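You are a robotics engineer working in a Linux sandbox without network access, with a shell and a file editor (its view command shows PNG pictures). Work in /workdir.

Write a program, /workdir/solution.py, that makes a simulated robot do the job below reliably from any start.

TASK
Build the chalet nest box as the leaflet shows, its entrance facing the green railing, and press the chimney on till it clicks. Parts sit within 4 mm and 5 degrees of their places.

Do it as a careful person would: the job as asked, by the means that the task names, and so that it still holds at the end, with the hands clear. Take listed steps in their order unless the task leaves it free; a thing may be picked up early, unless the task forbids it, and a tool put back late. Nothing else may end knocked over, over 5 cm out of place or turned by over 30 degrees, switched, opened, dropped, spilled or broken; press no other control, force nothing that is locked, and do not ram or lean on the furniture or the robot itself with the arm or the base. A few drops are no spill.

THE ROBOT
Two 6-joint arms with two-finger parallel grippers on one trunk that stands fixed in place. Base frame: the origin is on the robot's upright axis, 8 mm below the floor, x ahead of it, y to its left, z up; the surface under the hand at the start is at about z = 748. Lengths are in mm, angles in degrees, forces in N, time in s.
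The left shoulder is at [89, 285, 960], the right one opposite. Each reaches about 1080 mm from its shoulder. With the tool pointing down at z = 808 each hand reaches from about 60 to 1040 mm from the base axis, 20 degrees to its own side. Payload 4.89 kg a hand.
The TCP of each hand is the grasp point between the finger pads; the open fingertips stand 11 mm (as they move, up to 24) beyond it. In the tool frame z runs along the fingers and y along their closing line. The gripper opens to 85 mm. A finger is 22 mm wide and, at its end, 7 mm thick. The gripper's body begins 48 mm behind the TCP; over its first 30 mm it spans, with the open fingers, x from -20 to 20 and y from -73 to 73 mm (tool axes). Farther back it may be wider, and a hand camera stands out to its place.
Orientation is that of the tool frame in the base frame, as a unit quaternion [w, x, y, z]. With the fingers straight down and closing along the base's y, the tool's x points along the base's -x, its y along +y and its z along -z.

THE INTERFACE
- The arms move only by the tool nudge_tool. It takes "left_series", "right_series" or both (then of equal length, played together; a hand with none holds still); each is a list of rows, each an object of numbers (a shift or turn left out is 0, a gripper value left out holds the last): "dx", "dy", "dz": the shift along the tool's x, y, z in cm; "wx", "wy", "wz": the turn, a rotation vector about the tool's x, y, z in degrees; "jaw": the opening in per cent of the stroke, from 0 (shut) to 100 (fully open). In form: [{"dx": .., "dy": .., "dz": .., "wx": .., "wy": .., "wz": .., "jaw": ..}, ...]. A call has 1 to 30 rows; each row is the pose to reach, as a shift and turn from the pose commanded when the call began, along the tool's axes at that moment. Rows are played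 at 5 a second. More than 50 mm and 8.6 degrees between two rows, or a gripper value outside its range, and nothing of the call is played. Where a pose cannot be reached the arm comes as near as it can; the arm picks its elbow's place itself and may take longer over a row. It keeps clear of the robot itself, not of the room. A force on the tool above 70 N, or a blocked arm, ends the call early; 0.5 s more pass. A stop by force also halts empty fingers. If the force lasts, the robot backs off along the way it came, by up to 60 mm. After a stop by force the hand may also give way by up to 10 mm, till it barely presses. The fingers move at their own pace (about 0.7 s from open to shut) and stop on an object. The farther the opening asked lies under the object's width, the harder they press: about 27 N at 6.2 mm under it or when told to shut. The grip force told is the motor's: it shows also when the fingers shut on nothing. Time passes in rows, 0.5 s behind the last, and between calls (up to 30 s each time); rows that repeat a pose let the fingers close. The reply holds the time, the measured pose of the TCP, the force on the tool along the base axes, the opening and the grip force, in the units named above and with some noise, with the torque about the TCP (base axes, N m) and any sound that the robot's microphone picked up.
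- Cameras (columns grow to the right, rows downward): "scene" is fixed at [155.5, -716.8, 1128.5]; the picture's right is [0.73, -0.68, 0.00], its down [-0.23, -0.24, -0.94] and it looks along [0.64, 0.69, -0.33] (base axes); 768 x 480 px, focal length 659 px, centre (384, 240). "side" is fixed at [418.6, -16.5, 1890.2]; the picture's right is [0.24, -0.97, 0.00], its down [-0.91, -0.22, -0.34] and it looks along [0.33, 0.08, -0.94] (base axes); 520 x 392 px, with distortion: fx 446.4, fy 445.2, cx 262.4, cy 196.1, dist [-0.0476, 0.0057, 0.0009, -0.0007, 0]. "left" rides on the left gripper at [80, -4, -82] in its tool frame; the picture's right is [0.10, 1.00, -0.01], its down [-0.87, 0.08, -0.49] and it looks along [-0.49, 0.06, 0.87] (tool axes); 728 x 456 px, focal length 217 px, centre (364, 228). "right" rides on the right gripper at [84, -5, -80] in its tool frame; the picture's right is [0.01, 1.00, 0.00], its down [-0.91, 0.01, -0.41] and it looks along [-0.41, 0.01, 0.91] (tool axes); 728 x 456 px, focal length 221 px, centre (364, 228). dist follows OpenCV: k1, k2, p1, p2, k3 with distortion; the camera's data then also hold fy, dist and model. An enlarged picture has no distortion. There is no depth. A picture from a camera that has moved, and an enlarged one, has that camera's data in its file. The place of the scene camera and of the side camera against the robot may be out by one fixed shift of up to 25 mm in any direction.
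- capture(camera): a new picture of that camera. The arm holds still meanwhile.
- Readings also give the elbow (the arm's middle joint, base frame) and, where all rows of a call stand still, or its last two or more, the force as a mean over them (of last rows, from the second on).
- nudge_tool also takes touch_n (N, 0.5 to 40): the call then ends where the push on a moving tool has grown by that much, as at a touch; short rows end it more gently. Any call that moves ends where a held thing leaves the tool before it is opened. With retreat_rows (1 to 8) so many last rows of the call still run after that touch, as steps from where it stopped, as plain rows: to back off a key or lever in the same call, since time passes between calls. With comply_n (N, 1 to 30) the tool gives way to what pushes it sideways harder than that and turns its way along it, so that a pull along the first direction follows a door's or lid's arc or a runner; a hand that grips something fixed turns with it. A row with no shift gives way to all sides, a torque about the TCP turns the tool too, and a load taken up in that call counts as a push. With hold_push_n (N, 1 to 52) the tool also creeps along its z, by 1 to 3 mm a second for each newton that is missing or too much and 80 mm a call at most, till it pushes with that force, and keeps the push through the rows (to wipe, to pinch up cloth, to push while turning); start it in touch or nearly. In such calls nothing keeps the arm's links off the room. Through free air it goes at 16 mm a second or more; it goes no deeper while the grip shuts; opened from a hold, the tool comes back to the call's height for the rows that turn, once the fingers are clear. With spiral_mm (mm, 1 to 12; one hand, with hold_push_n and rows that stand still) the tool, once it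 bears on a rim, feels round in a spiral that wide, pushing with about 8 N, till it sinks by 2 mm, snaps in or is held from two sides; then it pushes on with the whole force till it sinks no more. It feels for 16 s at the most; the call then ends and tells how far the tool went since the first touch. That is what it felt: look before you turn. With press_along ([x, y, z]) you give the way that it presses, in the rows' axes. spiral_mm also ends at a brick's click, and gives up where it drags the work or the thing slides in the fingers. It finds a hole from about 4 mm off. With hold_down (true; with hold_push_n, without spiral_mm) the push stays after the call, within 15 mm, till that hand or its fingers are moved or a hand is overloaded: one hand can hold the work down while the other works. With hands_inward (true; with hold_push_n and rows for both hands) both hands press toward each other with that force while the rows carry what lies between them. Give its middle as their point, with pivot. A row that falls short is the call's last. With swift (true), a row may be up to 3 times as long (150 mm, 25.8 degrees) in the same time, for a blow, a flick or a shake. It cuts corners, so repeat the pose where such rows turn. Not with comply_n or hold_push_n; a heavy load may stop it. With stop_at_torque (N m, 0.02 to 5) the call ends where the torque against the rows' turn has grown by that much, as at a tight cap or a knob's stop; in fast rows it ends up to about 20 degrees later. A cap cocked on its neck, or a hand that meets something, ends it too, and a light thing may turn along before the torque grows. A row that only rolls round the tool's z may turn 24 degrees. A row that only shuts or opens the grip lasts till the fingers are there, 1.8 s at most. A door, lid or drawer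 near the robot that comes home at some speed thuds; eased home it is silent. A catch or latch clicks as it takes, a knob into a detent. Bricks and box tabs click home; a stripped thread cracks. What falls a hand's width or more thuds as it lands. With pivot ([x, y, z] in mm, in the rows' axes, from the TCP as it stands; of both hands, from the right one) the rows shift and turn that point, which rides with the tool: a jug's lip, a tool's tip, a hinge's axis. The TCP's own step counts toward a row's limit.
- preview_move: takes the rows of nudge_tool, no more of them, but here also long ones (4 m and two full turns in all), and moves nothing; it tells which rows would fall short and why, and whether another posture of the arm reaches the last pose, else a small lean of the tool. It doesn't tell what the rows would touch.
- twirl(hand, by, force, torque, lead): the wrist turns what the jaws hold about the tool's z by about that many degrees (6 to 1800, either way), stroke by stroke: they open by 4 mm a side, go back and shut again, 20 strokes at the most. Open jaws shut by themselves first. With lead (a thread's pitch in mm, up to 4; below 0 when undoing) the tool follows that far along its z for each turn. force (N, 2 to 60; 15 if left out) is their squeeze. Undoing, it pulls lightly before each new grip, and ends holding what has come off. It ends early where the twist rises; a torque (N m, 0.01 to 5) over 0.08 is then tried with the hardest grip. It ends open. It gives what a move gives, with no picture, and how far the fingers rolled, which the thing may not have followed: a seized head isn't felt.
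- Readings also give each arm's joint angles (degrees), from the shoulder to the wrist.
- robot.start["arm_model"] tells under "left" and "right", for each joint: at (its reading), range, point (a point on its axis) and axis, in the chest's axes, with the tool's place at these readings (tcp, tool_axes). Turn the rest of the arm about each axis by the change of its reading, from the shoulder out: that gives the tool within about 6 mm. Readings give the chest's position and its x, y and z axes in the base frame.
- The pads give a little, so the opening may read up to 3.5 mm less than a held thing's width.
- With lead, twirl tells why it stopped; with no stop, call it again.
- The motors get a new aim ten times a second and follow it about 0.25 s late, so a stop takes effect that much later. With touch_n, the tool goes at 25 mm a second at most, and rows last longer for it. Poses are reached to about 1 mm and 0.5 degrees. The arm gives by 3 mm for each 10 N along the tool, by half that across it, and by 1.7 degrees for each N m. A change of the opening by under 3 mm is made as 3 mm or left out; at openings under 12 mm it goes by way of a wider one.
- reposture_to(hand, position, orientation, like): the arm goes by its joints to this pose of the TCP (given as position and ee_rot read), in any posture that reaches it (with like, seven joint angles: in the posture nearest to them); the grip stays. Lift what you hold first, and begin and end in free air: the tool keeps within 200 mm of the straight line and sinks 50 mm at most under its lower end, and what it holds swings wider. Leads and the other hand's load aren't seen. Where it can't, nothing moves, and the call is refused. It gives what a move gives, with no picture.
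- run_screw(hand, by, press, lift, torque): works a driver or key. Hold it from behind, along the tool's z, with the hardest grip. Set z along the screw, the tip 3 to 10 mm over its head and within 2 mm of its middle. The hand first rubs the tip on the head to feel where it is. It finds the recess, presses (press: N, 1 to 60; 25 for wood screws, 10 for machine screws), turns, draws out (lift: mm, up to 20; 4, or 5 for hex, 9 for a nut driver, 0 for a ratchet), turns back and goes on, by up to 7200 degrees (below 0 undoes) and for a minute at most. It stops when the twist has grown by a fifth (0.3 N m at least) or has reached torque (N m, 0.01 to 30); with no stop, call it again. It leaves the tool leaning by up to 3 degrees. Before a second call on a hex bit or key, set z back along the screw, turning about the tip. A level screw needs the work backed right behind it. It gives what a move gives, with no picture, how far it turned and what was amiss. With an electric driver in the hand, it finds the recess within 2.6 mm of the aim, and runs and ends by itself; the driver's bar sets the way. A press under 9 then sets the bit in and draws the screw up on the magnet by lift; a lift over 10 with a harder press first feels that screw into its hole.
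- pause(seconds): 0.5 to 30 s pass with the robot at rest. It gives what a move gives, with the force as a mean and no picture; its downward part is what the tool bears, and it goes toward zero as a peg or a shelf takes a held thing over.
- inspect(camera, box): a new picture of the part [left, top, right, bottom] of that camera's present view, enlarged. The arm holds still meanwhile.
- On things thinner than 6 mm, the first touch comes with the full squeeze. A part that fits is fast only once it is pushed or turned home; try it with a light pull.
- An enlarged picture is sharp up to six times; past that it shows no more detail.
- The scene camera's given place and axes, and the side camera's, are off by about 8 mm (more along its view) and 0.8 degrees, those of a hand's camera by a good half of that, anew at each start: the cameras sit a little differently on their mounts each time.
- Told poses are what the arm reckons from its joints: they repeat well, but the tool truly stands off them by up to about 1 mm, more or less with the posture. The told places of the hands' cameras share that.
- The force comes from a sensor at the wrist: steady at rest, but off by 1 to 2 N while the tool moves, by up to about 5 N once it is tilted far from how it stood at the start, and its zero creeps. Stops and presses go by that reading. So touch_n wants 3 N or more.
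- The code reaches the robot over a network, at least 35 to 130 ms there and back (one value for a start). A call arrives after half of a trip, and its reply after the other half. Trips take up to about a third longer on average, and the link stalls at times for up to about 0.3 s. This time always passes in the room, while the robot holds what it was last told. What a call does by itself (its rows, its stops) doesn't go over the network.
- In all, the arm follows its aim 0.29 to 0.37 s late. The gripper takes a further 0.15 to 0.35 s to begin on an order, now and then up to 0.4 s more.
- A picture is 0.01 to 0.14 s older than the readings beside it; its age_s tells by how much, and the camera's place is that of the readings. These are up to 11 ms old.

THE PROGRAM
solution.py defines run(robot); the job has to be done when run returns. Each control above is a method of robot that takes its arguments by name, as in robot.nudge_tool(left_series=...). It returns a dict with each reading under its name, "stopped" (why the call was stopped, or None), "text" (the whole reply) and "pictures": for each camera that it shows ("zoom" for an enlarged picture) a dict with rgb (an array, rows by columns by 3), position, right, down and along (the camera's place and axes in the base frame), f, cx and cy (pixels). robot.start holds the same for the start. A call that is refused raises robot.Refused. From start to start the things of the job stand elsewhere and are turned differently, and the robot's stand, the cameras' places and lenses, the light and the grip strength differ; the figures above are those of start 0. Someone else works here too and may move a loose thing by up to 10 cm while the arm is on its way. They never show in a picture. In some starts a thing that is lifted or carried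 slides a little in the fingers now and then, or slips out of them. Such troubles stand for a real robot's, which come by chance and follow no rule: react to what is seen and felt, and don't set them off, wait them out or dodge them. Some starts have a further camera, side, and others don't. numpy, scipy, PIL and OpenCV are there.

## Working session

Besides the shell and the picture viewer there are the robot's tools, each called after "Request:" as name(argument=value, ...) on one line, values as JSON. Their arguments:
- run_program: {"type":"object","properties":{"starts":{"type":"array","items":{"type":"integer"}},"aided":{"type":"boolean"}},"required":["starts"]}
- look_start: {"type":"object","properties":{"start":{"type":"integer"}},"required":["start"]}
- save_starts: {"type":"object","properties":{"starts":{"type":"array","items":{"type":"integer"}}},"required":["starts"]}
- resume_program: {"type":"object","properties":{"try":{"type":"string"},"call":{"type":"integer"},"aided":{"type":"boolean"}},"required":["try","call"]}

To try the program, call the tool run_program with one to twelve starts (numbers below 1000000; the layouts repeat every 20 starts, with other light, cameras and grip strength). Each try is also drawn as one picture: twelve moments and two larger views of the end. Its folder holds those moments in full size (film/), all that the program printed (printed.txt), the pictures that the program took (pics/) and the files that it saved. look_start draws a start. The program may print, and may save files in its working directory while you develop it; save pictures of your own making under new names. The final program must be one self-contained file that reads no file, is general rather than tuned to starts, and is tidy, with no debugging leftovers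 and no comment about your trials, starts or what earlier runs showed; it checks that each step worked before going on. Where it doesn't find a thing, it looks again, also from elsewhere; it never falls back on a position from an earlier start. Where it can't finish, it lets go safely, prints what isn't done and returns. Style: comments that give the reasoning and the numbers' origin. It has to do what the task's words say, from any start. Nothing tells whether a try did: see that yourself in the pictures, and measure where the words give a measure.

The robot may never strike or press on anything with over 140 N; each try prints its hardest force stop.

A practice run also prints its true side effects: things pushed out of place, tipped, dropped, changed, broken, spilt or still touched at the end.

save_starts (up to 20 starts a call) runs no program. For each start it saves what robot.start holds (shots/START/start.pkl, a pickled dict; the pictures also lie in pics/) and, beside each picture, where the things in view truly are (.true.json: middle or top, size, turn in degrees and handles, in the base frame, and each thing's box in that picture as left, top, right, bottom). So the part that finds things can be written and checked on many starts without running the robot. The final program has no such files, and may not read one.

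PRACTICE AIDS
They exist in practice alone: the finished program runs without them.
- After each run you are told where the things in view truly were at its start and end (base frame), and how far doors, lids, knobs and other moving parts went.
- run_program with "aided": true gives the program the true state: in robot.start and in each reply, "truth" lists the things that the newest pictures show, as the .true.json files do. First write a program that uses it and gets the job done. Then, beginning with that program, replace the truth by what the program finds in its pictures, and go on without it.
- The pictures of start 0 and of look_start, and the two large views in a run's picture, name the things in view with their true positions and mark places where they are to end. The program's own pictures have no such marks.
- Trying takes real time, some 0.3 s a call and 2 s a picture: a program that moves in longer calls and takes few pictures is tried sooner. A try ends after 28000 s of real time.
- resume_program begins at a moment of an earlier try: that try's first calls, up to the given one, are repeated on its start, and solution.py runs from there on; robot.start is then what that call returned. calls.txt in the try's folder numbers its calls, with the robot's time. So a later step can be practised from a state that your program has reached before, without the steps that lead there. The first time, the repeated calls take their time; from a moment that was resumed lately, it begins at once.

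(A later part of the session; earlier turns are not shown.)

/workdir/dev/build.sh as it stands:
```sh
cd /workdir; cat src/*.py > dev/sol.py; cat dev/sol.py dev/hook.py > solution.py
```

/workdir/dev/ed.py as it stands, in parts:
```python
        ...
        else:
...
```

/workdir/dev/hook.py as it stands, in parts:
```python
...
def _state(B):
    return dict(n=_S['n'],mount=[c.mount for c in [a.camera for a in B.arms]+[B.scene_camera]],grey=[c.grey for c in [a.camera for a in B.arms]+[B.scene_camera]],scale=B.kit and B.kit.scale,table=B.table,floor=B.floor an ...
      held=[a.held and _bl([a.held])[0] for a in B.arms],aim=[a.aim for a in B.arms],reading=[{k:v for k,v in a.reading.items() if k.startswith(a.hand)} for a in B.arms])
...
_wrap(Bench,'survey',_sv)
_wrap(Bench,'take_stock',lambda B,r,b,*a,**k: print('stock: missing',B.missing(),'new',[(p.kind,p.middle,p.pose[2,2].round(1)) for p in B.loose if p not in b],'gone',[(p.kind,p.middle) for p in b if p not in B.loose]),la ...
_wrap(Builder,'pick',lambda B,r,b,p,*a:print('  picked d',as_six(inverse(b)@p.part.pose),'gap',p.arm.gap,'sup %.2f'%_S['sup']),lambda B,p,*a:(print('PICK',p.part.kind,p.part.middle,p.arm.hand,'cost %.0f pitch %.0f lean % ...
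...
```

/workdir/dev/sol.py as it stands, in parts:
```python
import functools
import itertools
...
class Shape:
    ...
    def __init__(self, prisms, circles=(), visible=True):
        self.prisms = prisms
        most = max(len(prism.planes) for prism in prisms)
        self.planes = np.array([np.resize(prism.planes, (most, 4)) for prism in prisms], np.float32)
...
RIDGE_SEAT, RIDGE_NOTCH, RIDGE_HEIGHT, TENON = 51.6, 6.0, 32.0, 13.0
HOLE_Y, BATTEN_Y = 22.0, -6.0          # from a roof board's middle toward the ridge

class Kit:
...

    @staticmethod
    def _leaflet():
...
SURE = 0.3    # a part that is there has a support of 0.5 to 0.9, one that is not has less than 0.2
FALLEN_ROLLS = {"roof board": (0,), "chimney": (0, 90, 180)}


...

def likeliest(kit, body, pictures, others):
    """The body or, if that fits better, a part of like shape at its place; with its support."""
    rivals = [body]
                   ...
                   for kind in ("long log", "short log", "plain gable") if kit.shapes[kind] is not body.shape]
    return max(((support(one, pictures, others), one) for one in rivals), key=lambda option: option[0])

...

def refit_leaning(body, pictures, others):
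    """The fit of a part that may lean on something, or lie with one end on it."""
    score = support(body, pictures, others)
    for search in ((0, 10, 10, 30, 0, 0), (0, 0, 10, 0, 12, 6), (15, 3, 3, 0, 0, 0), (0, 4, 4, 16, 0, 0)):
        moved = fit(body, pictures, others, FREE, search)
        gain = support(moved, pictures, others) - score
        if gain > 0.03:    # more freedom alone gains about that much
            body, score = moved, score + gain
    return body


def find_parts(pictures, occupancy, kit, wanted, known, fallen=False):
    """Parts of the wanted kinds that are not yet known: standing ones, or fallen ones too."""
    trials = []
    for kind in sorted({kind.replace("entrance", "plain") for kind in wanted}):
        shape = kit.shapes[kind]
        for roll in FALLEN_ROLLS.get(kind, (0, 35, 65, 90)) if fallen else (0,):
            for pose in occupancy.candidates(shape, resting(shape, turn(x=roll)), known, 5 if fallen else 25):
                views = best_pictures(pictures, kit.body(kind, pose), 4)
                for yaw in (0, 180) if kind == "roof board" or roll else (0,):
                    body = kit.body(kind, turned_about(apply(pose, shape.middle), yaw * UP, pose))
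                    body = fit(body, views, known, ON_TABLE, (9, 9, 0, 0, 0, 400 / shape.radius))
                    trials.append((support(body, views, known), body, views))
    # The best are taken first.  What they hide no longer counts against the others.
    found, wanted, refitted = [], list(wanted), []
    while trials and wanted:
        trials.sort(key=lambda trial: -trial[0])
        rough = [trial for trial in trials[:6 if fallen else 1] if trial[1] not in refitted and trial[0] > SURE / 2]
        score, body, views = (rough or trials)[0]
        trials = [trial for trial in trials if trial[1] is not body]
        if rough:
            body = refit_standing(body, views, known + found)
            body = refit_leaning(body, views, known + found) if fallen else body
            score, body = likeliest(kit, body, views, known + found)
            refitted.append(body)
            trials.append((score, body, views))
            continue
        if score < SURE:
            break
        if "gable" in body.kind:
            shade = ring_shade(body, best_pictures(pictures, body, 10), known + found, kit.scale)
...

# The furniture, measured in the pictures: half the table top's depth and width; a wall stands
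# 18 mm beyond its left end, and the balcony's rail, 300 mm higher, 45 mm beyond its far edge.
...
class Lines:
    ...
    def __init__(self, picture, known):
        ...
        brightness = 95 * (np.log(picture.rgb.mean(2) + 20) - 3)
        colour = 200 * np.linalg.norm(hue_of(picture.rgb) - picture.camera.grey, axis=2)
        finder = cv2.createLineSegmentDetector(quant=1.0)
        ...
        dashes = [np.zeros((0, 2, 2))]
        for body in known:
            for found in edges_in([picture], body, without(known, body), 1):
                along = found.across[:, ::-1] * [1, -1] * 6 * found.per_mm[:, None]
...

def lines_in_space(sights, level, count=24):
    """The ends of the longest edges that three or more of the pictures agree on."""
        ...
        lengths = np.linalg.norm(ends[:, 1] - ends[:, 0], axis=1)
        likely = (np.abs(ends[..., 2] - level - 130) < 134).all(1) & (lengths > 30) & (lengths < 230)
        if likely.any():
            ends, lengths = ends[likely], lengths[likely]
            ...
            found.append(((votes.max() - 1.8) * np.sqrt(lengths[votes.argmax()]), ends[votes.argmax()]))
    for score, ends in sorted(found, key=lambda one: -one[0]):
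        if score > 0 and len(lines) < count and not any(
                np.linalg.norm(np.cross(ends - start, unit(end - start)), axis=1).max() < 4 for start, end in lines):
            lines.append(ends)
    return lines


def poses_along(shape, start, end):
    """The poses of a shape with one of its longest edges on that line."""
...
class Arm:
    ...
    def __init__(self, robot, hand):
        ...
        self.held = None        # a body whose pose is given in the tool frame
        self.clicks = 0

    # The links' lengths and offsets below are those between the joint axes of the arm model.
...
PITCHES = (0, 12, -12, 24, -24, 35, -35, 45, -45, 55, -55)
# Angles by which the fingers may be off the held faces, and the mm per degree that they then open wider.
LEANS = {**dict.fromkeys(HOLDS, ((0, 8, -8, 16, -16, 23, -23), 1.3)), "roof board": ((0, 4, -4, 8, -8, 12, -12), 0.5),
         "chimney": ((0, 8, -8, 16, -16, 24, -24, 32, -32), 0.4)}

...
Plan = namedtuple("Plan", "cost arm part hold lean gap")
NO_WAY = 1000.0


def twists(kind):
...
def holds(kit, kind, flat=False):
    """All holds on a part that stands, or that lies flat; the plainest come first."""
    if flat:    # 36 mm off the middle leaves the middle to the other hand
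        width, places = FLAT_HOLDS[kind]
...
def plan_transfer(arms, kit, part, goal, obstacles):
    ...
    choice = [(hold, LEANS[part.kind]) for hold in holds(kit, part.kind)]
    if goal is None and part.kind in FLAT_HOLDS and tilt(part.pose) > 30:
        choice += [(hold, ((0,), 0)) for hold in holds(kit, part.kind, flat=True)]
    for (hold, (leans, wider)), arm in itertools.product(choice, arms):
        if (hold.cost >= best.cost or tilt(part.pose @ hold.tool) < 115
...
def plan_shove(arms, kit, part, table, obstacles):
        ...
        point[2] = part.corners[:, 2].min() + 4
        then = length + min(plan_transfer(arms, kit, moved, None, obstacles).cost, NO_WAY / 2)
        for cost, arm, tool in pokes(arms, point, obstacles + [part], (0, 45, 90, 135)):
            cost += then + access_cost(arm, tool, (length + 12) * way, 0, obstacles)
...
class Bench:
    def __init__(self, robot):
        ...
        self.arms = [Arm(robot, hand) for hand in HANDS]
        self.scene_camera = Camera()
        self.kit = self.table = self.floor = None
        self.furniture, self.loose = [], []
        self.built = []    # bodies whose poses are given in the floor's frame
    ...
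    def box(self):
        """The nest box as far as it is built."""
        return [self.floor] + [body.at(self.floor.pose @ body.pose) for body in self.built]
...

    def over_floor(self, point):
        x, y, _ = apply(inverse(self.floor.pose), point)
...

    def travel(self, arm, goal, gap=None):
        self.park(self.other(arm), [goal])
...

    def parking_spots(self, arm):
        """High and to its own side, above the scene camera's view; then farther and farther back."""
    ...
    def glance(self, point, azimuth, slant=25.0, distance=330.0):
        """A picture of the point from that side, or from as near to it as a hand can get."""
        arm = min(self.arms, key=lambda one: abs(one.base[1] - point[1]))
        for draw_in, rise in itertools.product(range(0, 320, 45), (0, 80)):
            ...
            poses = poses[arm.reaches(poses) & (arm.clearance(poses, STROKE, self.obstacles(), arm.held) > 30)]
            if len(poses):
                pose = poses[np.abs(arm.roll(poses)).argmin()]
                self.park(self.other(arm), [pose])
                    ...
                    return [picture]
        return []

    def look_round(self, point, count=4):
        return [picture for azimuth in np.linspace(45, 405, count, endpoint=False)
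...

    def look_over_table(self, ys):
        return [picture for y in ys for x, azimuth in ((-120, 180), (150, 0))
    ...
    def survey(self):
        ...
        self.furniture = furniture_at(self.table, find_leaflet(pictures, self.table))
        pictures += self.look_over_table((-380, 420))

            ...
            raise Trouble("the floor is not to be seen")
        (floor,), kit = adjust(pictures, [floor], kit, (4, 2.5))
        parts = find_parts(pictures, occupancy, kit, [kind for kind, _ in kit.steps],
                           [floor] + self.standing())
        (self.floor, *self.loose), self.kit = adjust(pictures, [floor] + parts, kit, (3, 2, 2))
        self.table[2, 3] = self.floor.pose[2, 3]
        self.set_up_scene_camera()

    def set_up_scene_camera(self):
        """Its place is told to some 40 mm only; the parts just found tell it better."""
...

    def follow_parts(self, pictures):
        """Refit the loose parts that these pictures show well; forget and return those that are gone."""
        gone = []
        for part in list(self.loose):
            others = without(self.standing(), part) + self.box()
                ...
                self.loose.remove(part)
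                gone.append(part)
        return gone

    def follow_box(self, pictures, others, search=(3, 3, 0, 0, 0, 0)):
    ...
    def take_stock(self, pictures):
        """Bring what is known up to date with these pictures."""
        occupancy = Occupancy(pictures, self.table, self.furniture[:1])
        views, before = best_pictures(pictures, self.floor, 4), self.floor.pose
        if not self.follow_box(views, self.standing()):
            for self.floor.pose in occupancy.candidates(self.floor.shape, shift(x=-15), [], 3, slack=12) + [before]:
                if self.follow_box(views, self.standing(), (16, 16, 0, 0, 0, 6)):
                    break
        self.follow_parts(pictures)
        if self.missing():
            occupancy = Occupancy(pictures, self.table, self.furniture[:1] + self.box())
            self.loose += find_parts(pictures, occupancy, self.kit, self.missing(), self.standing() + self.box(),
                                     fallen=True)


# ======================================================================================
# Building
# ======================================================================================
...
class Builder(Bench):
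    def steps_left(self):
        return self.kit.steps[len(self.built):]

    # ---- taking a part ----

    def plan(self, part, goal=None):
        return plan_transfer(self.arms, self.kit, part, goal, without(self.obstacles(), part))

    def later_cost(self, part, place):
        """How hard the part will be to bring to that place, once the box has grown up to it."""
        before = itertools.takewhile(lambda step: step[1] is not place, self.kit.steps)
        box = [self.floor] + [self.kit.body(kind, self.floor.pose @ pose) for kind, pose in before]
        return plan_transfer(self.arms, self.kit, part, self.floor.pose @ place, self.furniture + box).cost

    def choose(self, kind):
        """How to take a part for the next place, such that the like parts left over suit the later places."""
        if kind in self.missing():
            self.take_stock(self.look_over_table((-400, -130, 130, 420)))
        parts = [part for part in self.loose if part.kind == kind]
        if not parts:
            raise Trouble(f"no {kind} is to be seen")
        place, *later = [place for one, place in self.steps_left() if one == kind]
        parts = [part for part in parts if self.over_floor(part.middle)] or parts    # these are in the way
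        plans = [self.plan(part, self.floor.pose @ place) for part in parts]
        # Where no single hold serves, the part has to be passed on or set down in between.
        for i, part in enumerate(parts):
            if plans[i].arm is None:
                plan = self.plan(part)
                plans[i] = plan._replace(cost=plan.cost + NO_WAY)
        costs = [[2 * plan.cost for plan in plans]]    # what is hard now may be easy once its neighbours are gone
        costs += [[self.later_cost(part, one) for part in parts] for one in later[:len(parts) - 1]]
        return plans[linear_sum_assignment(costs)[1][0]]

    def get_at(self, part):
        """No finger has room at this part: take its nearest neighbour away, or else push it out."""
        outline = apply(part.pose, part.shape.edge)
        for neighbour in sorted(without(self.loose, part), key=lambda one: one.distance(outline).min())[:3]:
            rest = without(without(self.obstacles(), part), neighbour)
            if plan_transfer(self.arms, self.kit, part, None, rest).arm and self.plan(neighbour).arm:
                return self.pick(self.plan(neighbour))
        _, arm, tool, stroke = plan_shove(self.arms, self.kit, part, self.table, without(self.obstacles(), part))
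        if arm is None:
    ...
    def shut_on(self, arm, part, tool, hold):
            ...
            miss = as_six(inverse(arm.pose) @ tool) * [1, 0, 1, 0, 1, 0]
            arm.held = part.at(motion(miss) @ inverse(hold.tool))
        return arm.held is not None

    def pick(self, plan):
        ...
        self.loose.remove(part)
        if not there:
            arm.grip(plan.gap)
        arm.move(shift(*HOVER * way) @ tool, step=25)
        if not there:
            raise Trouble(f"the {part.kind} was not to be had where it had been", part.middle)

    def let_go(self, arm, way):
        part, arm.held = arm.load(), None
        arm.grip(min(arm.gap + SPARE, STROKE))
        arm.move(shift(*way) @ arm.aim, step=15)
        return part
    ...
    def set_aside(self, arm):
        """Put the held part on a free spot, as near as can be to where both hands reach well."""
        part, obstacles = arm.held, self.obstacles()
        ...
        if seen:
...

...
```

View /workdir/v/a.jpg

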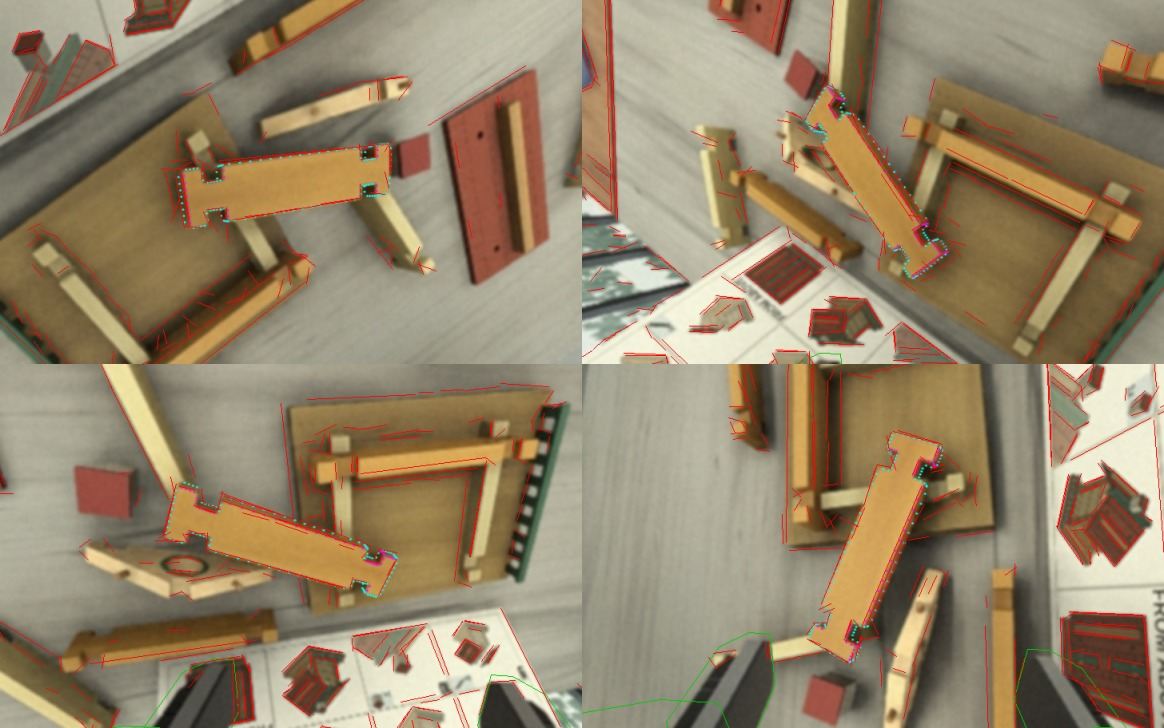

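```bash
cd /workdir && cat > /tmp/e.py <<'EOF'
import sys; sys.path.insert(0,'dev')
from ed import sub
sub('10_geometry.py','import functools','import contextlib\nimport functools')
sub('40_search.py',
'FALLEN_ROLLS = {"roof board": (0,), "chimney": (0, 90, 180)}\n','FOUND = 0.45  # but the best of many wrong guesses comes to 0.4\n',
('def refit_leaning','# The furniture'),'''def refit_leaning(body, pictures, others):
    """The fit of a part that may lean on something, or lie with one end on it."""
    for search in ((0, 10, 10, 30, 0, 0), (0, 0, 10, 0, 12, 0), (0, 10, 0, 0, 0, 12), (20, 3, 3, 0, 0, 0), (0, 4, 4, 16, 0, 0)):
        moved = fit_motion([body], pictures, others, body.pose @ shift(*body.shape.middle), FREE, search)
        body = max(body, body.at(moved @ body.pose), key=lambda one: credit(one, pictures, others))
    return body


def guesses_on_table(occupancy, pictures, known, body, rolls, count):
    """The body at the likeliest poses at which it rests on the table, rolled by one of those angles."""
    for roll in rolls:
        for pose in occupancy.candidates(body.shape, resting(body.shape, turn(x=roll)), known, count):
            guess = body.at(pose)
            views = best_pictures(pictures, guess, 4)
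            for yaw in (0, 180) if body.kind == "roof board" or roll else (0,):
                yield fit(body.at(turned_about(guess.middle, yaw * UP, pose)), views, known, ON_TABLE,
                          (9, 9, 0, 0, 0, 400 / body.shape.radius))


def sift(guesses, pictures, kit, wanted, known, fallen):
    """The guesses that hold good.  The best are taken first; what they hide no longer counts against the others."""
    trials = [(support(body, views, known), body, views)
              for body in guesses for views in [best_pictures(pictures, body, 4)]]
    found, wanted, refitted = [], list(wanted), []
    while trials and wanted:
        trials.sort(key=lambda trial: -trial[0])
        rough = [trial for trial in trials[:6 if fallen else 1] if trial[1] not in refitted and trial[0] > SURE / 2]
        score, body, views = (rough or trials)[0]
        trials = [trial for trial in trials if trial[1] is not body]
        if rough:
            body = refit_standing(body, views, known + found)
            body = refit_leaning(body, views, known + found) if fallen else body
            score, body = likeliest(kit, body, views, known + found)
            refitted.append(body)
            trials.append((score, body, views))
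            continue
        if score < FOUND:
            break
        if "gable" in body.kind:
            shade = ring_shade(body, best_pictures(pictures, body, 10), known + found, kit.scale)
            if shade is None:
                continue
            body.kind = "entrance gable" if shade < 0.8 else "plain gable"
        if "log" in body.kind and tilt(body.pose) > 90:    # a log is the same either way up
            body.pose = body.pose @ shift(z=body.shape.high[2]) @ turn(x=180)
        if (body.kind in wanted and well_seen(body, views, known + found)
                and not any(overlap(body, other) for other in known + found)):
            wanted.remove(body.kind)
            found.append(body)
            trials = [(credit(one, views, known + found) if near(one, body) else score, one, views)
                      for score, one, views in trials if not overlap(one, body)]
    return found


def samples(kit, kinds):
    """One body of each shape among those kinds."""
    return [kit.body(kind, np.eye(4)) for kind in sorted({kind.replace("entrance", "plain") for kind in kinds})]


def find_standing(pictures, occupancy, kit, wanted, known):
    guesses = [guess for body in samples(kit, wanted)
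               for guess in guesses_on_table(occupancy, pictures, known, body, (0,), 25)]
    return sift(guesses, pictures, kit, wanted, known, fallen=False)


''',
'def likeliest(','''def credit(body, pictures, others):
    """Its support, less what a fit gains by mere freedom if the body is not level."""
    return support(body, pictures, others) - 0.04 * (np.abs(body.pose[2, :3]).max() < 0.999999)


def likeliest(''',
'max(((support(one, pictures, others), one) for one in rivals)','max(((credit(one, pictures, others), one) for one in rivals)','with its support."""','with its credit."""')
open('src/45_fallen.py','a').write('''def find_anyhow(pictures, table, kit, wanted, known):
    """Parts of the wanted kinds that are not yet known, however they stand or lie."""
    occupancy, sights = Occupancy(pictures, table, known), [Lines(picture, known) for picture in pictures[-8:]]
    lines, guesses = lines_in_space(sights, table, known), []
    for body in samples(kit, wanted):
        rolls = {"roof board": (0,), "chimney": (0, 90, 180)}.get(body.kind, (0, 90))
        guesses += guesses_on_table(occupancy, pictures, known, body, rolls, 6)
        guesses += [fit(guess, best_pictures(pictures, guess, 4), known, FREE)
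                    for guess in guesses_by_lines(sights, lines, known, table[2, 3], body)]
    return sift(guesses, pictures, kit, wanted, known, fallen=True)


''')
sub('45_fallen.py','def lines_in_space(sights, level, count=24):','def lines_in_space(sights, table, known, count=24):',
'''        likely = (np.abs(ends[..., 2] - level - 130) < 134).all(1) & (lengths > 30) & (lengths < 230)
''','''        over_table = np.abs(apply(inverse(table), ends) - 130 * UP) < [*TABLE_HALF, 134]
        likely = over_table.all((1, 2)) & (lengths > 20) & (lengths < 230)
''',
'''    for score, ends in sorted(found, key=lambda one: -one[0]):
        if score > 0 and len(lines) < count and not any(
                np.linalg.norm(np.cross(ends - start, unit(end - start)), axis=1).max() < 4 for start, end in lines):
            lines.append(ends)
''','''    for score, ends in sorted(found, key=lambda one: -one[0]):
        if score < 0 or len(lines) == count:
            break
        repeated = any(np.linalg.norm(np.cross(ends - a, unit(b - a)), axis=1).max() < 4 for a, b in lines)
        # Grain, print and shadows lie on what is known.
        if not repeated and np.min([body.distance(np.linspace(*ends, 4)) for body in known], 0).max() > 3:
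            lines.append(ends)
''',
'''        for body in known:
''','''        for body in (body for body in known if body.shape.visible):
''','colour = 200 *','colour = 100 *')
sub('10_geometry.py','        self.prisms = prisms\n','        self.prisms, self.visible = prisms, visible\n')
sub('60_plans.py',
'''    if flat:    # 36 mm''','''    if flat and kind == "chimney":    # on its side or on its cap, it is taken by its shaft
        strips = [(shift(z=14) @ turn(*about) @ shift(z=-14), 28, (12,), (0,), 0)
                  for about in ((90, 0), (-90, 0), (0, 90), (0, -90), (180, 0))]
    elif flat:    # 36 mm''',
'part.kind in FLAT_HOLDS and tilt','part.kind != "roof board" and tilt',
'''        choice += [(hold, ((0,), 0)) for hold in holds(kit, part.kind, flat=True)]
''','''        choice += [(hold._replace(cost=hold.cost + 100), ((0,), 0)) for hold in holds(kit, part.kind, flat=True)]
''',
'''        then = length + min(plan_transfer(arms, kit, moved, None, obstacles).cost, NO_WAY / 2)
''','''        then = (length / 2 + min(plan_transfer(arms, kit, moved, None, obstacles).cost, NO_WAY / 2)
                - length * way[:2] @ unit(HANDY - part.middle[:2]))
''','NO_WAY = 1000.0\n','NO_WAY = 1000.0\nHANDY = np.array([520.0, 0.0])    # where both hands reach well\n')
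sub('50_arms.py','        self.clicks = 0\n','        self.skew = 0.0         # by how many degrees it may stand askew between the pads\n        self.clicks = 0\n')
sub('70_bench.py',
('    def over_floor','    @staticmethod'),'''    def over_floor(self, part):
        return self.floor.shape.distance(apply(inverse(self.floor.pose), part.corners) * [1, 1, 0] + DECK / 2 * UP).min() < 0

''',
('    def travel(','    def parking_spots'),'''    def reach(self, arm, goal, gap=None):
        """As fly, but the other hand makes way first."""
        self.park(self.other(arm), [goal])
        return self.fly(arm, goal, gap)

    def travel(self, arm, goal, gap=None):
        if not self.reach(arm, goal, gap):
            raise Trouble(f"the {arm.hand} hand finds no free way")

''',
'key=lambda one: abs(one.base[1] - point[1]))','key=lambda one: abs(one.base[1] - point[1]) + 400 * bool(one.held))',
('            if len(poses):\n','        return []'),'''            if len(poses) and self.reach(arm, poses[np.abs(arm.roll(poses)).argmin()], None if arm.held else STROKE):
                picture = self.look(arm)
                picture.screens += self.loads(arm)
                return [picture]
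''',
('        pictures += self.look_over_table((-380','        (floor,), kit'),'''        for ys in ((-380, 420), (-130, 130), (-260, 0, 260)):
            pictures += self.look_over_table(ys)
            occupancy = Occupancy(pictures, self.table, self.standing())
            score, floor, kit = find_floor(pictures, occupancy)
            if score > 0.2:
                break
        else:
            raise Trouble("the floor is not to be seen")
''',
'''find_parts(pictures, occupancy, kit, [kind for kind, _ in kit.steps],
                           [floor] + self.standing())''','find_standing(pictures, occupancy, kit, [kind for kind, _ in kit.steps], [floor] + self.standing())',
'        self.set_up_scene_camera()\n\n','        self.search(pictures)\n        self.set_up_scene_camera()\n\n',
'''    def follow_parts(self, pictures):
        """Refit the loose parts that these pictures show well; forget and return those that are gone."""
        gone = []
''','''    def search(self, pictures):
        """Look for the missing parts; each one that is found may explain what hid another."""
        while self.missing():
            found = find_anyhow(pictures, self.table, self.kit, self.missing(), self.standing() + self.box())
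            if not found:
                break
            self.loose += found

    def follow_parts(self, pictures):
        """Refit the loose parts that these pictures show well, and forget those that are gone."""
''','''                gone.append(part)
        return gone
''','',
('        occupancy = Occupancy(pictures, self.table, self.furniture[:1])\n',None),'''        views, before = best_pictures(pictures, self.floor, 4), self.floor.pose
        if np.mean([view.shows(self.floor.corners) for view in views]) > 0.5 and not self.follow_box(views, self.standing()):
            occupancy = Occupancy(pictures, self.table, self.furniture[:1])
            for pose in [before] + occupancy.candidates(self.floor.shape, shift(x=-15), [], 3, slack=12):
                self.floor.pose = pose
                if self.follow_box(views, self.standing(), (16, 16, 0, 0, 0, 6)):
                    break
            else:
                self.floor.pose = before
        self.follow_parts(pictures)
        self.search(pictures)


''')
sub('80_job.py',
('    def steps_left','        _, arm, tool, stroke'),'''    def steps_left(self):
        return [step for step in self.kit.steps if not any(body.pose is step[1] for body in self.built)]

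    def grown_box(self, place=None):
        """The box as it will stand when it is that place's turn, or else when it is finished."""
        before = itertools.takewhile(lambda step: step[1] is not place, self.kit.steps)
        return [self.floor] + [self.kit.body(kind, self.floor.pose @ pose) for kind, pose in before]

    # ---- taking a part ----

    def plan(self, part, goal=None, gone=None):
        """How to take the part as things stand, or as they would with another part gone."""
        outline = apply(part.pose, part.shape.edge)
        lifted = np.vstack([outline + rise * UP for rise in range(6, 70, 8)])
        pinned = any(other.distance(lifted).min() < min(other.distance(outline).min(), 0) - 3
                     for other in self.loose if other not in (part, gone))
        return plan_transfer([] if pinned else self.arms, self.kit, part, goal,
                             [body for body in self.obstacles() if body not in (part, gone)])

    def later_cost(self, part, place, goal=None):
        return plan_transfer(self.arms, self.kit, part, goal, self.furniture + self.grown_box(place)).cost

    def rescues(self, kind):
        """Plans to take the parts of later kinds that the growing box would shut in."""
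        for part in self.loose:
            if part.kind != kind and self.floor.distance([part.middle])[0] < 150:
                later = self.later_cost(part, next(place for one, place in self.steps_left() if one == part.kind))
                if later > 150 and (plan := self.plan(part)).cost < later / 4:
                    yield plan

    def choose(self, kind):
        """Which part to take next, and how; the like parts left over have to suit the later places."""
        if kind in self.missing():
            self.take_stock(self.look_over_table(np.array([-400, -130, 130, 420]) + self.dice.uniform(-60, 60, 4)))
        parts = sorted(filter(self.over_floor, self.loose), key=lambda part: part.middle[2])[-1:]
        if not parts:    # nothing lies on the box
            for plan in self.rescues(kind):
                return plan
            parts = [part for part in self.loose if part.kind == kind]
        if not parts:
            raise Trouble(f"no {kind} is to be seen", self.floor.middle)
        place, *later = [place for one, place in self.steps_left() if one == kind]
        plans = [self.plan(part, self.floor.pose @ place if part.kind == kind else None) for part in parts]
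        # Where no single hold serves, the part has to be passed on or set down in between.
        for i, part in enumerate(parts):
            if plans[i].arm is None:
                plan = self.plan(part)
                plans[i] = plan._replace(cost=plan.cost + NO_WAY)
        costs = [[2 * plan.cost for plan in plans]]    # what is hard now may be easy once its neighbours are gone
        costs += [[self.later_cost(part, one, self.floor.pose @ one) for part in parts] for one in later[:len(parts) - 1]]
        return plans[linear_sum_assignment(costs)[1][0]]

    def get_at(self, part):
        """The part cannot be taken as it lies: take its neighbour away, or else push it out."""
        outline = apply(part.pose, part.shape.edge)
        for neighbour in sorted(without(self.loose, part), key=lambda one: one.distance(outline).min())[:3]:
            if self.plan(part, gone=neighbour).arm and (plan := self.plan(neighbour)).arm:
                return self.pick(plan)
''',
'''            arm.held = part.at(motion(miss) @ inverse(hold.tool))
''','''            arm.held, arm.skew = part.at(motion(miss) @ inverse(hold.tool)), 0
''',
('        if not there:\n            arm.grip(plan.gap)','    def let_go'),'''        if not there:
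            arm.grip(plan.gap)
            arm.move(shift(*HOVER * way) @ tool, step=25)
            raise Trouble(f"the {part.kind} was not to be had where it had been", part.middle)
        if part.kind == "roof board":    # its batten is too low for the pads to square it fully
            arm.skew = abs(plan.lean)
        sunk = max(body.corners[:, 2].max() for body in self.box()) - part.corners[:, 2].min()
        arm.move(shift(*max(HOVER, (sunk + 15) * self.over_floor(part)) * way) @ tool, step=25)

''',
'part, obstacles = arm.held, self.obstacles()','part, obstacles = arm.held, self.furniture + self.loose + self.grown_box()',
'spot[:2] - [520, 0]','spot[:2] - HANDY',
'if self.over_floor(part.middle) and not','if self.over_floor(part) and not',
('        # Between the pads a part','        seen = support(part, [close'),'''        # Between the pads a part can only slide in their plane and turn about the closing line.
        others, skew = self.standing() + self.box(), arm.skew
        doubt = [5, 0.5 + skew / 4, 5, 0.03 + skew / 2, 4, 0.03 + skew / 4]
        fits = [part.at(fit_motion([part], [close, side], others, arm.pose @ shift(z=12), doubt,
                                   (far, 0, far, skew, far, 0)) @ part.pose) for far in (slid, 2.5 * slid)]
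        part = max(fits, key=lambda one: support(one, [close, side], others) + 0.05 * (one is fits[0]))
        # The side view has told its height and pitch.  A long part's place over the joint shows best from above.
        if JOINT_SPAN[part.kind]:
            moved = fit_motion([part], [close], others, part.pose, [3, 0.5, 1.5, 0.01, 0.01, 0.01], (3, 0, 0, 0, 0, 0))
            part.pose = part.pose @ shift(*(inverse(part.pose) @ moved @ part.pose)[:2, 3])
''',
'''        self.travel(arm, self.over(arm, place, depth + ABOVE))
        self.park(self.other(arm))
        if not (self.measure(arm, 10) or self.measure(arm, 25)):
''','''        if not self.reach(arm, self.over(arm, place, depth + ABOVE)):
            return False
        self.park(self.other(arm))
        if not self.measure(arm, 10):
''',
('        if support(seen, pictures, others) < 1.5',None),'''        if support(seen, pictures, others) < FOUND:    # an empty place has edges and wood round it, too
            return False
        # A part that rests on a rim is 6 mm or more too high at that end.  The chimney is yet to be pressed on.
        joints = np.outer((-1, 1), [JOINT_SPAN[kind], 0, 0])
        off = apply(inverse(part.pose) @ seen.pose, joints) - joints
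        if np.abs(off[:, :2]).max() < 4 and off[:, 2].max() < (9 if kind == "chimney" else 4):
            self.built.append(self.kit.body(kind, place))
        else:
            self.loose.append(seen)
        return True

    def recheck(self, pictures):
        """Confirm anew the parts that nothing rests on, and those under any that fail."""
        while self.built:
            count, top = len(self.built), max(body.pose[2, 3] for body in self.built)
            for body in list(self.built):
                if body.kind == "roof board" or (body.pose[2, 3] > top - 1 and not self.clicked()):
                    self.built.remove(body)
                    self.confirm(body.kind, body.pose, pictures)
            if len(self.built) == count:
                break

    def clicked(self):
        return any(arm.clicks for arm in self.arms)

    def press_chimney(self):
        """Press on the cap with shut fingers, harder each time, until the catch has clicked."""
        chimney = self.grown_box()[-1]
        top = apply(chimney.pose, chimney.shape.high * UP)
        options = list(pokes(self.arms, top + 10 * UP, self.obstacles()))
        if not options:
            raise Trouble("no hand reaches the chimney's cap")
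        _, arm, tool = min(options, key=lambda option: option[0])
        tool = shift(z=-10) @ tool
        self.travel(arm, shift(z=30) @ tool)
        arm.grip(0)
        arm.go(shift(z=-3) @ tool, step=3, touch_n=TOUCH)
        for force in (20, 35, 52, 52):    # push fits take 5 to 45 N
            arm.play([arm.aim] * 15, hold_push_n=force, press_along=(-tool[2, :3]).tolist())
            arm.aim = arm.pose
            if self.clicked():
                break
        arm.move(shift(z=50) @ tool, step=10)
        if not self.clicked():
            raise Trouble("the chimney has not clicked", top)

    # ---- the job ----

    def advance(self, kind, place):
        """Do what brings the next part nearer to its place."""
        if not any(body.kind == "chimney" for body in self.built):
            for arm in self.arms:
                arm.clicks = 0
        if not self.loads(*self.arms):
            plan = self.choose(kind)
            if plan.arm:
                self.pick(plan)
            else:
                self.get_at(plan.part)
        arm = next(arm for arm in self.arms if arm.held)
        if abs(arm.held.pose[1, 2]) > 0.5 and arm.held.kind in FLAT_HOLDS:    # the fingers are on its foot and top
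            arm = self.hand_over(arm)
        if arm.held.kind != kind or any(map(self.over_floor, self.loose)):
            return self.set_aside(arm)
        hold = Hold(0, inverse(arm.held.pose), arm.gap - 2)
        cost, twist = placing_cost(arm, kind, self.floor.pose @ place, hold, self.obstacles())
        if cost >= NO_WAY or tilt(hold.tool) < 115:
            return self.set_aside(arm)
        if not self.seat(arm, place @ twist):
            self.set_aside(arm)
            raise Trouble(f"the {kind} would not go in", self.floor.middle)
        self.let_go(arm, (self.floor.pose @ place)[:3, 2] * (JOINT_DEPTH[kind] + ABOVE))
        if not self.confirm(kind, place, [self.look(arm)]):
            raise Trouble(f"the {kind} is not to be seen at its place", self.floor.middle)

    def look_again(self, spot):
        """See how things stand round a spot."""
        pictures = self.look_round(np.r_[spot[:2], self.table[2, 3]])
        at_box = self.floor.distance([np.r_[spot[:2], self.floor.middle[2]]])[0] < 60
        for kind, place in self.steps_left()[:1]:
            if at_box and kind in self.missing():    # it may have fallen into its place
                self.confirm(kind, place, pictures)
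        self.take_stock(pictures)
        if at_box:
            self.recheck(pictures)

    def build(self):
        """Go on from whatever is seen, for as long as that still leads anywhere."""
        self.survey()
        spot, most, rounds = None, 0, 0
        while rounds < PATIENCE:
            try:
                if spot is not None:
                    self.look_again(spot)
                elif self.steps_left():
                    self.advance(*self.steps_left()[0])
                else:
                    self.press_chimney()
                    self.look_again(self.floor.middle)
                    if not self.steps_left():
                        return
                spot = None
            except (Trouble, self.robot.Refused) as trouble:
                print(f"{trouble}; going on from there")
                spot = getattr(trouble, "spot", None)
            most, rounds = (len(self.built), 0) if len(self.built) > most else (most, rounds + 1)
        raise Trouble("no try has led further")

    def wind_up(self):
        """Leave the hands empty and clear of the work."""
        for arm in self.arms:
            with contextlib.suppress(Trouble, self.robot.Refused):
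                if arm.held:
                    self.set_aside(arm)
            with contextlib.suppress(Trouble, self.robot.Refused):
                if arm.held:    # then it is set down right here, on whatever is under it
                    drop = arm.load().corners[:, 2].min() - self.table[2, 3] + 6
                    arm.go(shift(z=-drop) @ arm.aim, step=5, touch_n=2 * TOUCH)
                    self.let_go(arm, HOVER * UP)
                self.park(arm)


def run(robot):
    builder = Builder(robot)
    try:
        builder.build()
        print("The nest box is built, and its chimney has clicked.")
    except (Trouble, robot.Refused) as trouble:
        left = [kind for kind, _ in builder.steps_left()] if builder.kit else ["everything"]
        print(f"Not finished: {trouble}. Still to do: {', '.join(left) or 'pressing the chimney home'}.")
    if builder.kit:
        builder.wind_up()
''',
'may be off\n','may be off\nPATIENCE = 20  # rounds of moving or looking that may pass without another part being built in\n')
sub('70_bench.py','        self.scene_camera = Camera()\n','        self.scene_camera = Camera()\n        self.dice = np.random.default_rng(0)    # so that a second look is taken from elsewhere\n',
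('    def look_round','    def look_over_table'),'''    def look_round(self, point):
        first = self.dice.uniform(20, 70)
        pictures = [picture for side in range(0, 360, 90) for picture in self.glance(point, first + side)]
        if not pictures:
            raise Trouble("no hand can get to where it has to look")
        return pictures

'''))
s=open('dev/hook.py').read()
s=s.replace("_wrap(Bench,'take_stock',lambda B,r,b,*a,**k: print('stock: missing',B.missing(),'new',[(p.kind,p.middle,p.pose[2,2].round(1))","_wrap(Bench,'take_stock',lambda B,r,b,P: print('stock: missing',B.missing(),'new',[(p.kind,p.middle.round(),p.pose[2,:3].round(1),'%.2f'%support(p,best_pictures(P,p,4),without(B.loose,p)+B.box()))")
open('dev/hook.py','w').write(s)
EOF
python /tmp/e.py; sh dev/build.sh; python -m pyflakes dev/sol.py 2>&1 | head
cat > dev/t_find.py <<'EOF'
from t_det import *
for a in sys.argv[1:]:
    R=Run(a); B,P=survey_pics(R); kit=B.kit; t0=time.time()
    if 'leafsize' not in R.S[max(R.S)]: B.furniture=furniture_at(B.table,find_leaflet(P[:12],B.table))
    T=true_bodies([t for t in truth(R.n%20) if t['name'].replace('nest box ','') in kit.shapes],kit.shapes,1)
    B.loose=find_standing(P,Occupancy(P,B.table,B.furniture[:1]),kit,[k for k,_ in kit.steps],[B.floor]+B.furniture[:1]); m=B.missing(); B.search(P); F=B.loose
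    S=[support(f,best_pictures(P,f,4),without(F,f)+[B.floor]) for f in F]
    print(a,m,len(F),'min sup %.2f %s'%(min(S),F[np.argmin(S)].kind),'wrong',[(f.kind,f.middle) for f in F if R.n<20 and f.kind!='chimney' and not any(t.kind==f.kind and np.linalg.norm((t.middle-f.middle)[:2])<5 and (f.kind!='roof board' or t.pose[:3,0]@f.pose[:3,0]>.99) for t in T)],'%.0fs'%(time.time()-t0))
EOF
export OMP_NUM_THREADS=1 OPENBLAS_NUM_THREADS=1; python dev/t_find.py 018_2 018_3 018_4 018_6 & python dev/t_find.py 018_8 018_10 018_11 018_14; wait
```

```text
python3.13: No module named pyflakes  File "/tmp/e.py", line 427
    '''))
        ^
SyntaxError: unmatched ')'
Traceback (most recent call last):
  File "/workdir/dev/t_find.py", line 6, in <module>
    B.loose=find_standing(P,Occupancy(P,B.table,B.furniture[:1]),kit,[k for k,_ in kit.steps],[B.floor]+B.furniture[:1]); m=B.missing(); B.search(P); F=B.loose
            ^^^^^^^^^^^^^
NameError: name 'find_standing' is not defined. Did you mean: 'refit_standing'?
Traceback (most recent call last):
  File "/workdir/dev/t_find.py", line 6, in <module>
    B.loose=find_standing(P,Occupancy(P,B.table,B.furniture[:1]),kit,[k for k,_ in kit.steps],[B.floor]+B.furniture[:1]); m=B.missing(); B.search(P); F=B.loose
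            ^^^^^^^^^^^^^
NameError: name 'find_standing' is not defined. Did you mean: 'refit_standing'?
```

```bash
cd /workdir && sed -i "427s/.*/''')/" /tmp/e.py && python /tmp/e.py && sh dev/build.sh && export OMP_NUM_THREADS=1 OPENBLAS_NUM_THREADS=1 && { python dev/t_find.py 018_2 018_3 018_4 018_6 & python dev/t_find.py 018_8 018_10 018_11 018_14; wait; }
```

```text
Traceback (most recent call last):
  File "/workdir/dev/t_find.py", line 6, in <module>
    B.loose=find_standing(P,Occupancy(P,B.table,B.furniture[:1]),kit,[k for k,_ in kit.steps],[B.floor]+B.furniture[:1]); m=B.missing(); B.search(P); F=B.loose
            ~~~~~~~~~~~~~^^^^^^^^^^^^^^^^^^^^^^^^^^^^^^^^^^^^^^^^^^^^^^^^^^^^^^^^^^^^^^^^^^^^^^^^^^^^^^^^^^^^^^^^^^^^^^^
  File "/workdir/dev/sol.py", line 983, in find_standing
    for guess in guesses_on_table(occupancy, pictures, known, body, (0,), 25)]
                 ~~~~~~~~~~~~~~~~^^^^^^^^^^^^^^^^^^^^^^^^^^^^^^^^^^^^^^^^^^^^
  File "/workdir/dev/sol.py", line 933, in guesses_on_table
    for pose in occupancy.candidates(body.shape, resting(body.shape, turn(x=roll)), known, count):
                ~~~~~~~~~~~~~~~~~~~~^^^^^^^^^^^^^^^^^^^^^^^^^^^^^^^^^^^^^^^^^^^^^^^^^^^^^^^^^^^^^
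  File "/workdir/dev/sol.py", line 745, in candidates
    if not any(overlap(Body("trial", shape, frame @ rest), body, 0.3) for body in known):
           ~~~^^^^^^^^^^^^^^^^^^^^^^^^^^^^^^^^^^^^^^^^^^^^^^^^^^^^^^^^^^^^^^^^^^^^^^^^^^
  File "/workdir/dev/sol.py", line 745, in <genexpr>
    if not any(overlap(Body("trial", shape, frame @ rest), body, 0.3) for body in known):
               ~~~~~~~^^^^^^^^^^^^^^^^^^^^^^^^^^^^^^^^^^^^^^^^^^^^^^^
  File "/workdir/dev/sol.py", line 760, in overlap
    return near(first, second) and any(
                                   ~~~^
  File "/workdir/dev/sol.py", line 761, in <genexpr>
    (a.distance(apply(b.pose, b.shape.skin - 3 * b.shape.skin_normal)) < 0).mean() > share
                              ^^^^^^^^^^^^
AttributeError: 'Shape' object has no attribute 'skin'
Traceback (most recent call last):
  File "/workdir/dev/t_find.py", line 6, in <module>
    B.loose=find_standing(P,Occupancy(P,B.table,B.furniture[:1]),kit,[k for k,_ in kit.steps],[B.floor]+B.furniture[:1]); m=B.missing(); B.search(P); F=B.loose
            ~~~~~~~~~~~~~^^^^^^^^^^^^^^^^^^^^^^^^^^^^^^^^^^^^^^^^^^^^^^^^^^^^^^^^^^^^^^^^^^^^^^^^^^^^^^^^^^^^^^^^^^^^^^^
  File "/workdir/dev/sol.py", line 983, in find_standing
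    for guess in guesses_on_table(occupancy, pictures, known, body, (0,), 25)]
                 ~~~~~~~~~~~~~~~~^^^^^^^^^^^^^^^^^^^^^^^^^^^^^^^^^^^^^^^^^^^^
  File "/workdir/dev/sol.py", line 933, in guesses_on_table
    for pose in occupancy.candidates(body.shape, resting(body.shape, turn(x=roll)), known, count):
                ~~~~~~~~~~~~~~~~~~~~^^^^^^^^^^^^^^^^^^^^^^^^^^^^^^^^^^^^^^^^^^^^^^^^^^^^^^^^^^^^^
  File "/workdir/dev/sol.py", line 745, in candidates
    if not any(overlap(Body("trial", shape, frame @ rest), body, 0.3) for body in known):
           ~~~^^^^^^^^^^^^^^^^^^^^^^^^^^^^^^^^^^^^^^^^^^^^^^^^^^^^^^^^^^^^^^^^^^^^^^^^^^
  File "/workdir/dev/sol.py", line 745, in <genexpr>
    if not any(overlap(Body("trial", shape, frame @ rest), body, 0.3) for body in known):
               ~~~~~~~^^^^^^^^^^^^^^^^^^^^^^^^^^^^^^^^^^^^^^^^^^^^^^^
  File "/workdir/dev/sol.py", line 760, in overlap
    return near(first, second) and any(
                                   ~~~^
  File "/workdir/dev/sol.py", line 761, in <genexpr>
    (a.distance(apply(b.pose, b.shape.skin - 3 * b.shape.skin_normal)) < 0).mean() > share
                              ^^^^^^^^^^^^
AttributeError: 'Shape' object has no attribute 'skin'
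```

```bash
cd /workdir && cat > /tmp/e.py <<'EOF'
import sys; sys.path.insert(0,'dev')
from ed import sub
sub('40_search.py','(-y, y))], visible=False)','(-y, y), "white")])')
sub('45_fallen.py','for body in (body for body in known if body.shape.visible):','for body in known:')
sub('10_geometry.py','self.prisms, self.visible = prisms, visible','self.prisms = prisms')
EOF
python /tmp/e.py && sh dev/build.sh && export OMP_NUM_THREADS=1 OPENBLAS_NUM_THREADS=1 && { python dev/t_find.py 018_2 018_3 018_4 018_6 2>&1 | tail -5 & python dev/t_find.py 018_8 018_10 018_11 018_14 2>&1 | tail -5; wait; }
```

```text
018_8 [] 16 min sup 0.48 chimney wrong [] 14s
018_10 [] 16 min sup 0.57 chimney wrong [] 14s
018_11 [] 16 min sup 0.57 chimney wrong [] 15s
018_14 [] 16 min sup 0.64 chimney wrong [] 13s
018_2 [] 16 min sup 0.65 chimney wrong [] 15s
018_3 [] 16 min sup 0.54 chimney wrong [] 13s
018_4 [] 16 min sup 0.65 chimney wrong [] 14s
018_6 [] 16 min sup 0.67 entrance gable wrong [] 16s
```

```bash
cd /workdir && cat > /tmp/e.py <<'EOF'
import sys; sys.path.insert(0,'dev')
from ed import sub
sub('40_search.py',('def credit(','def likeliest'),'''def credit(body, pictures, others):
    """Its support, made comparable between kinds and poses.

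    The chimney's white shaft hardly stands out from the table.  A body that need not be level
    gains a little by that freedom alone.
    """
    level = np.abs(body.pose[2, :3]).max() > 0.999999
    return support(body, pictures, others) * (1.25 if body.kind == "chimney" else 1) - (0 if level else 0.04)


''')
sub('80_job.py','if support(seen, pictures, others) < FOUND:','if credit(seen, pictures, others) < FOUND:')
EOF
python /tmp/e.py && sh dev/build.sh
```

```text
(no output)
```

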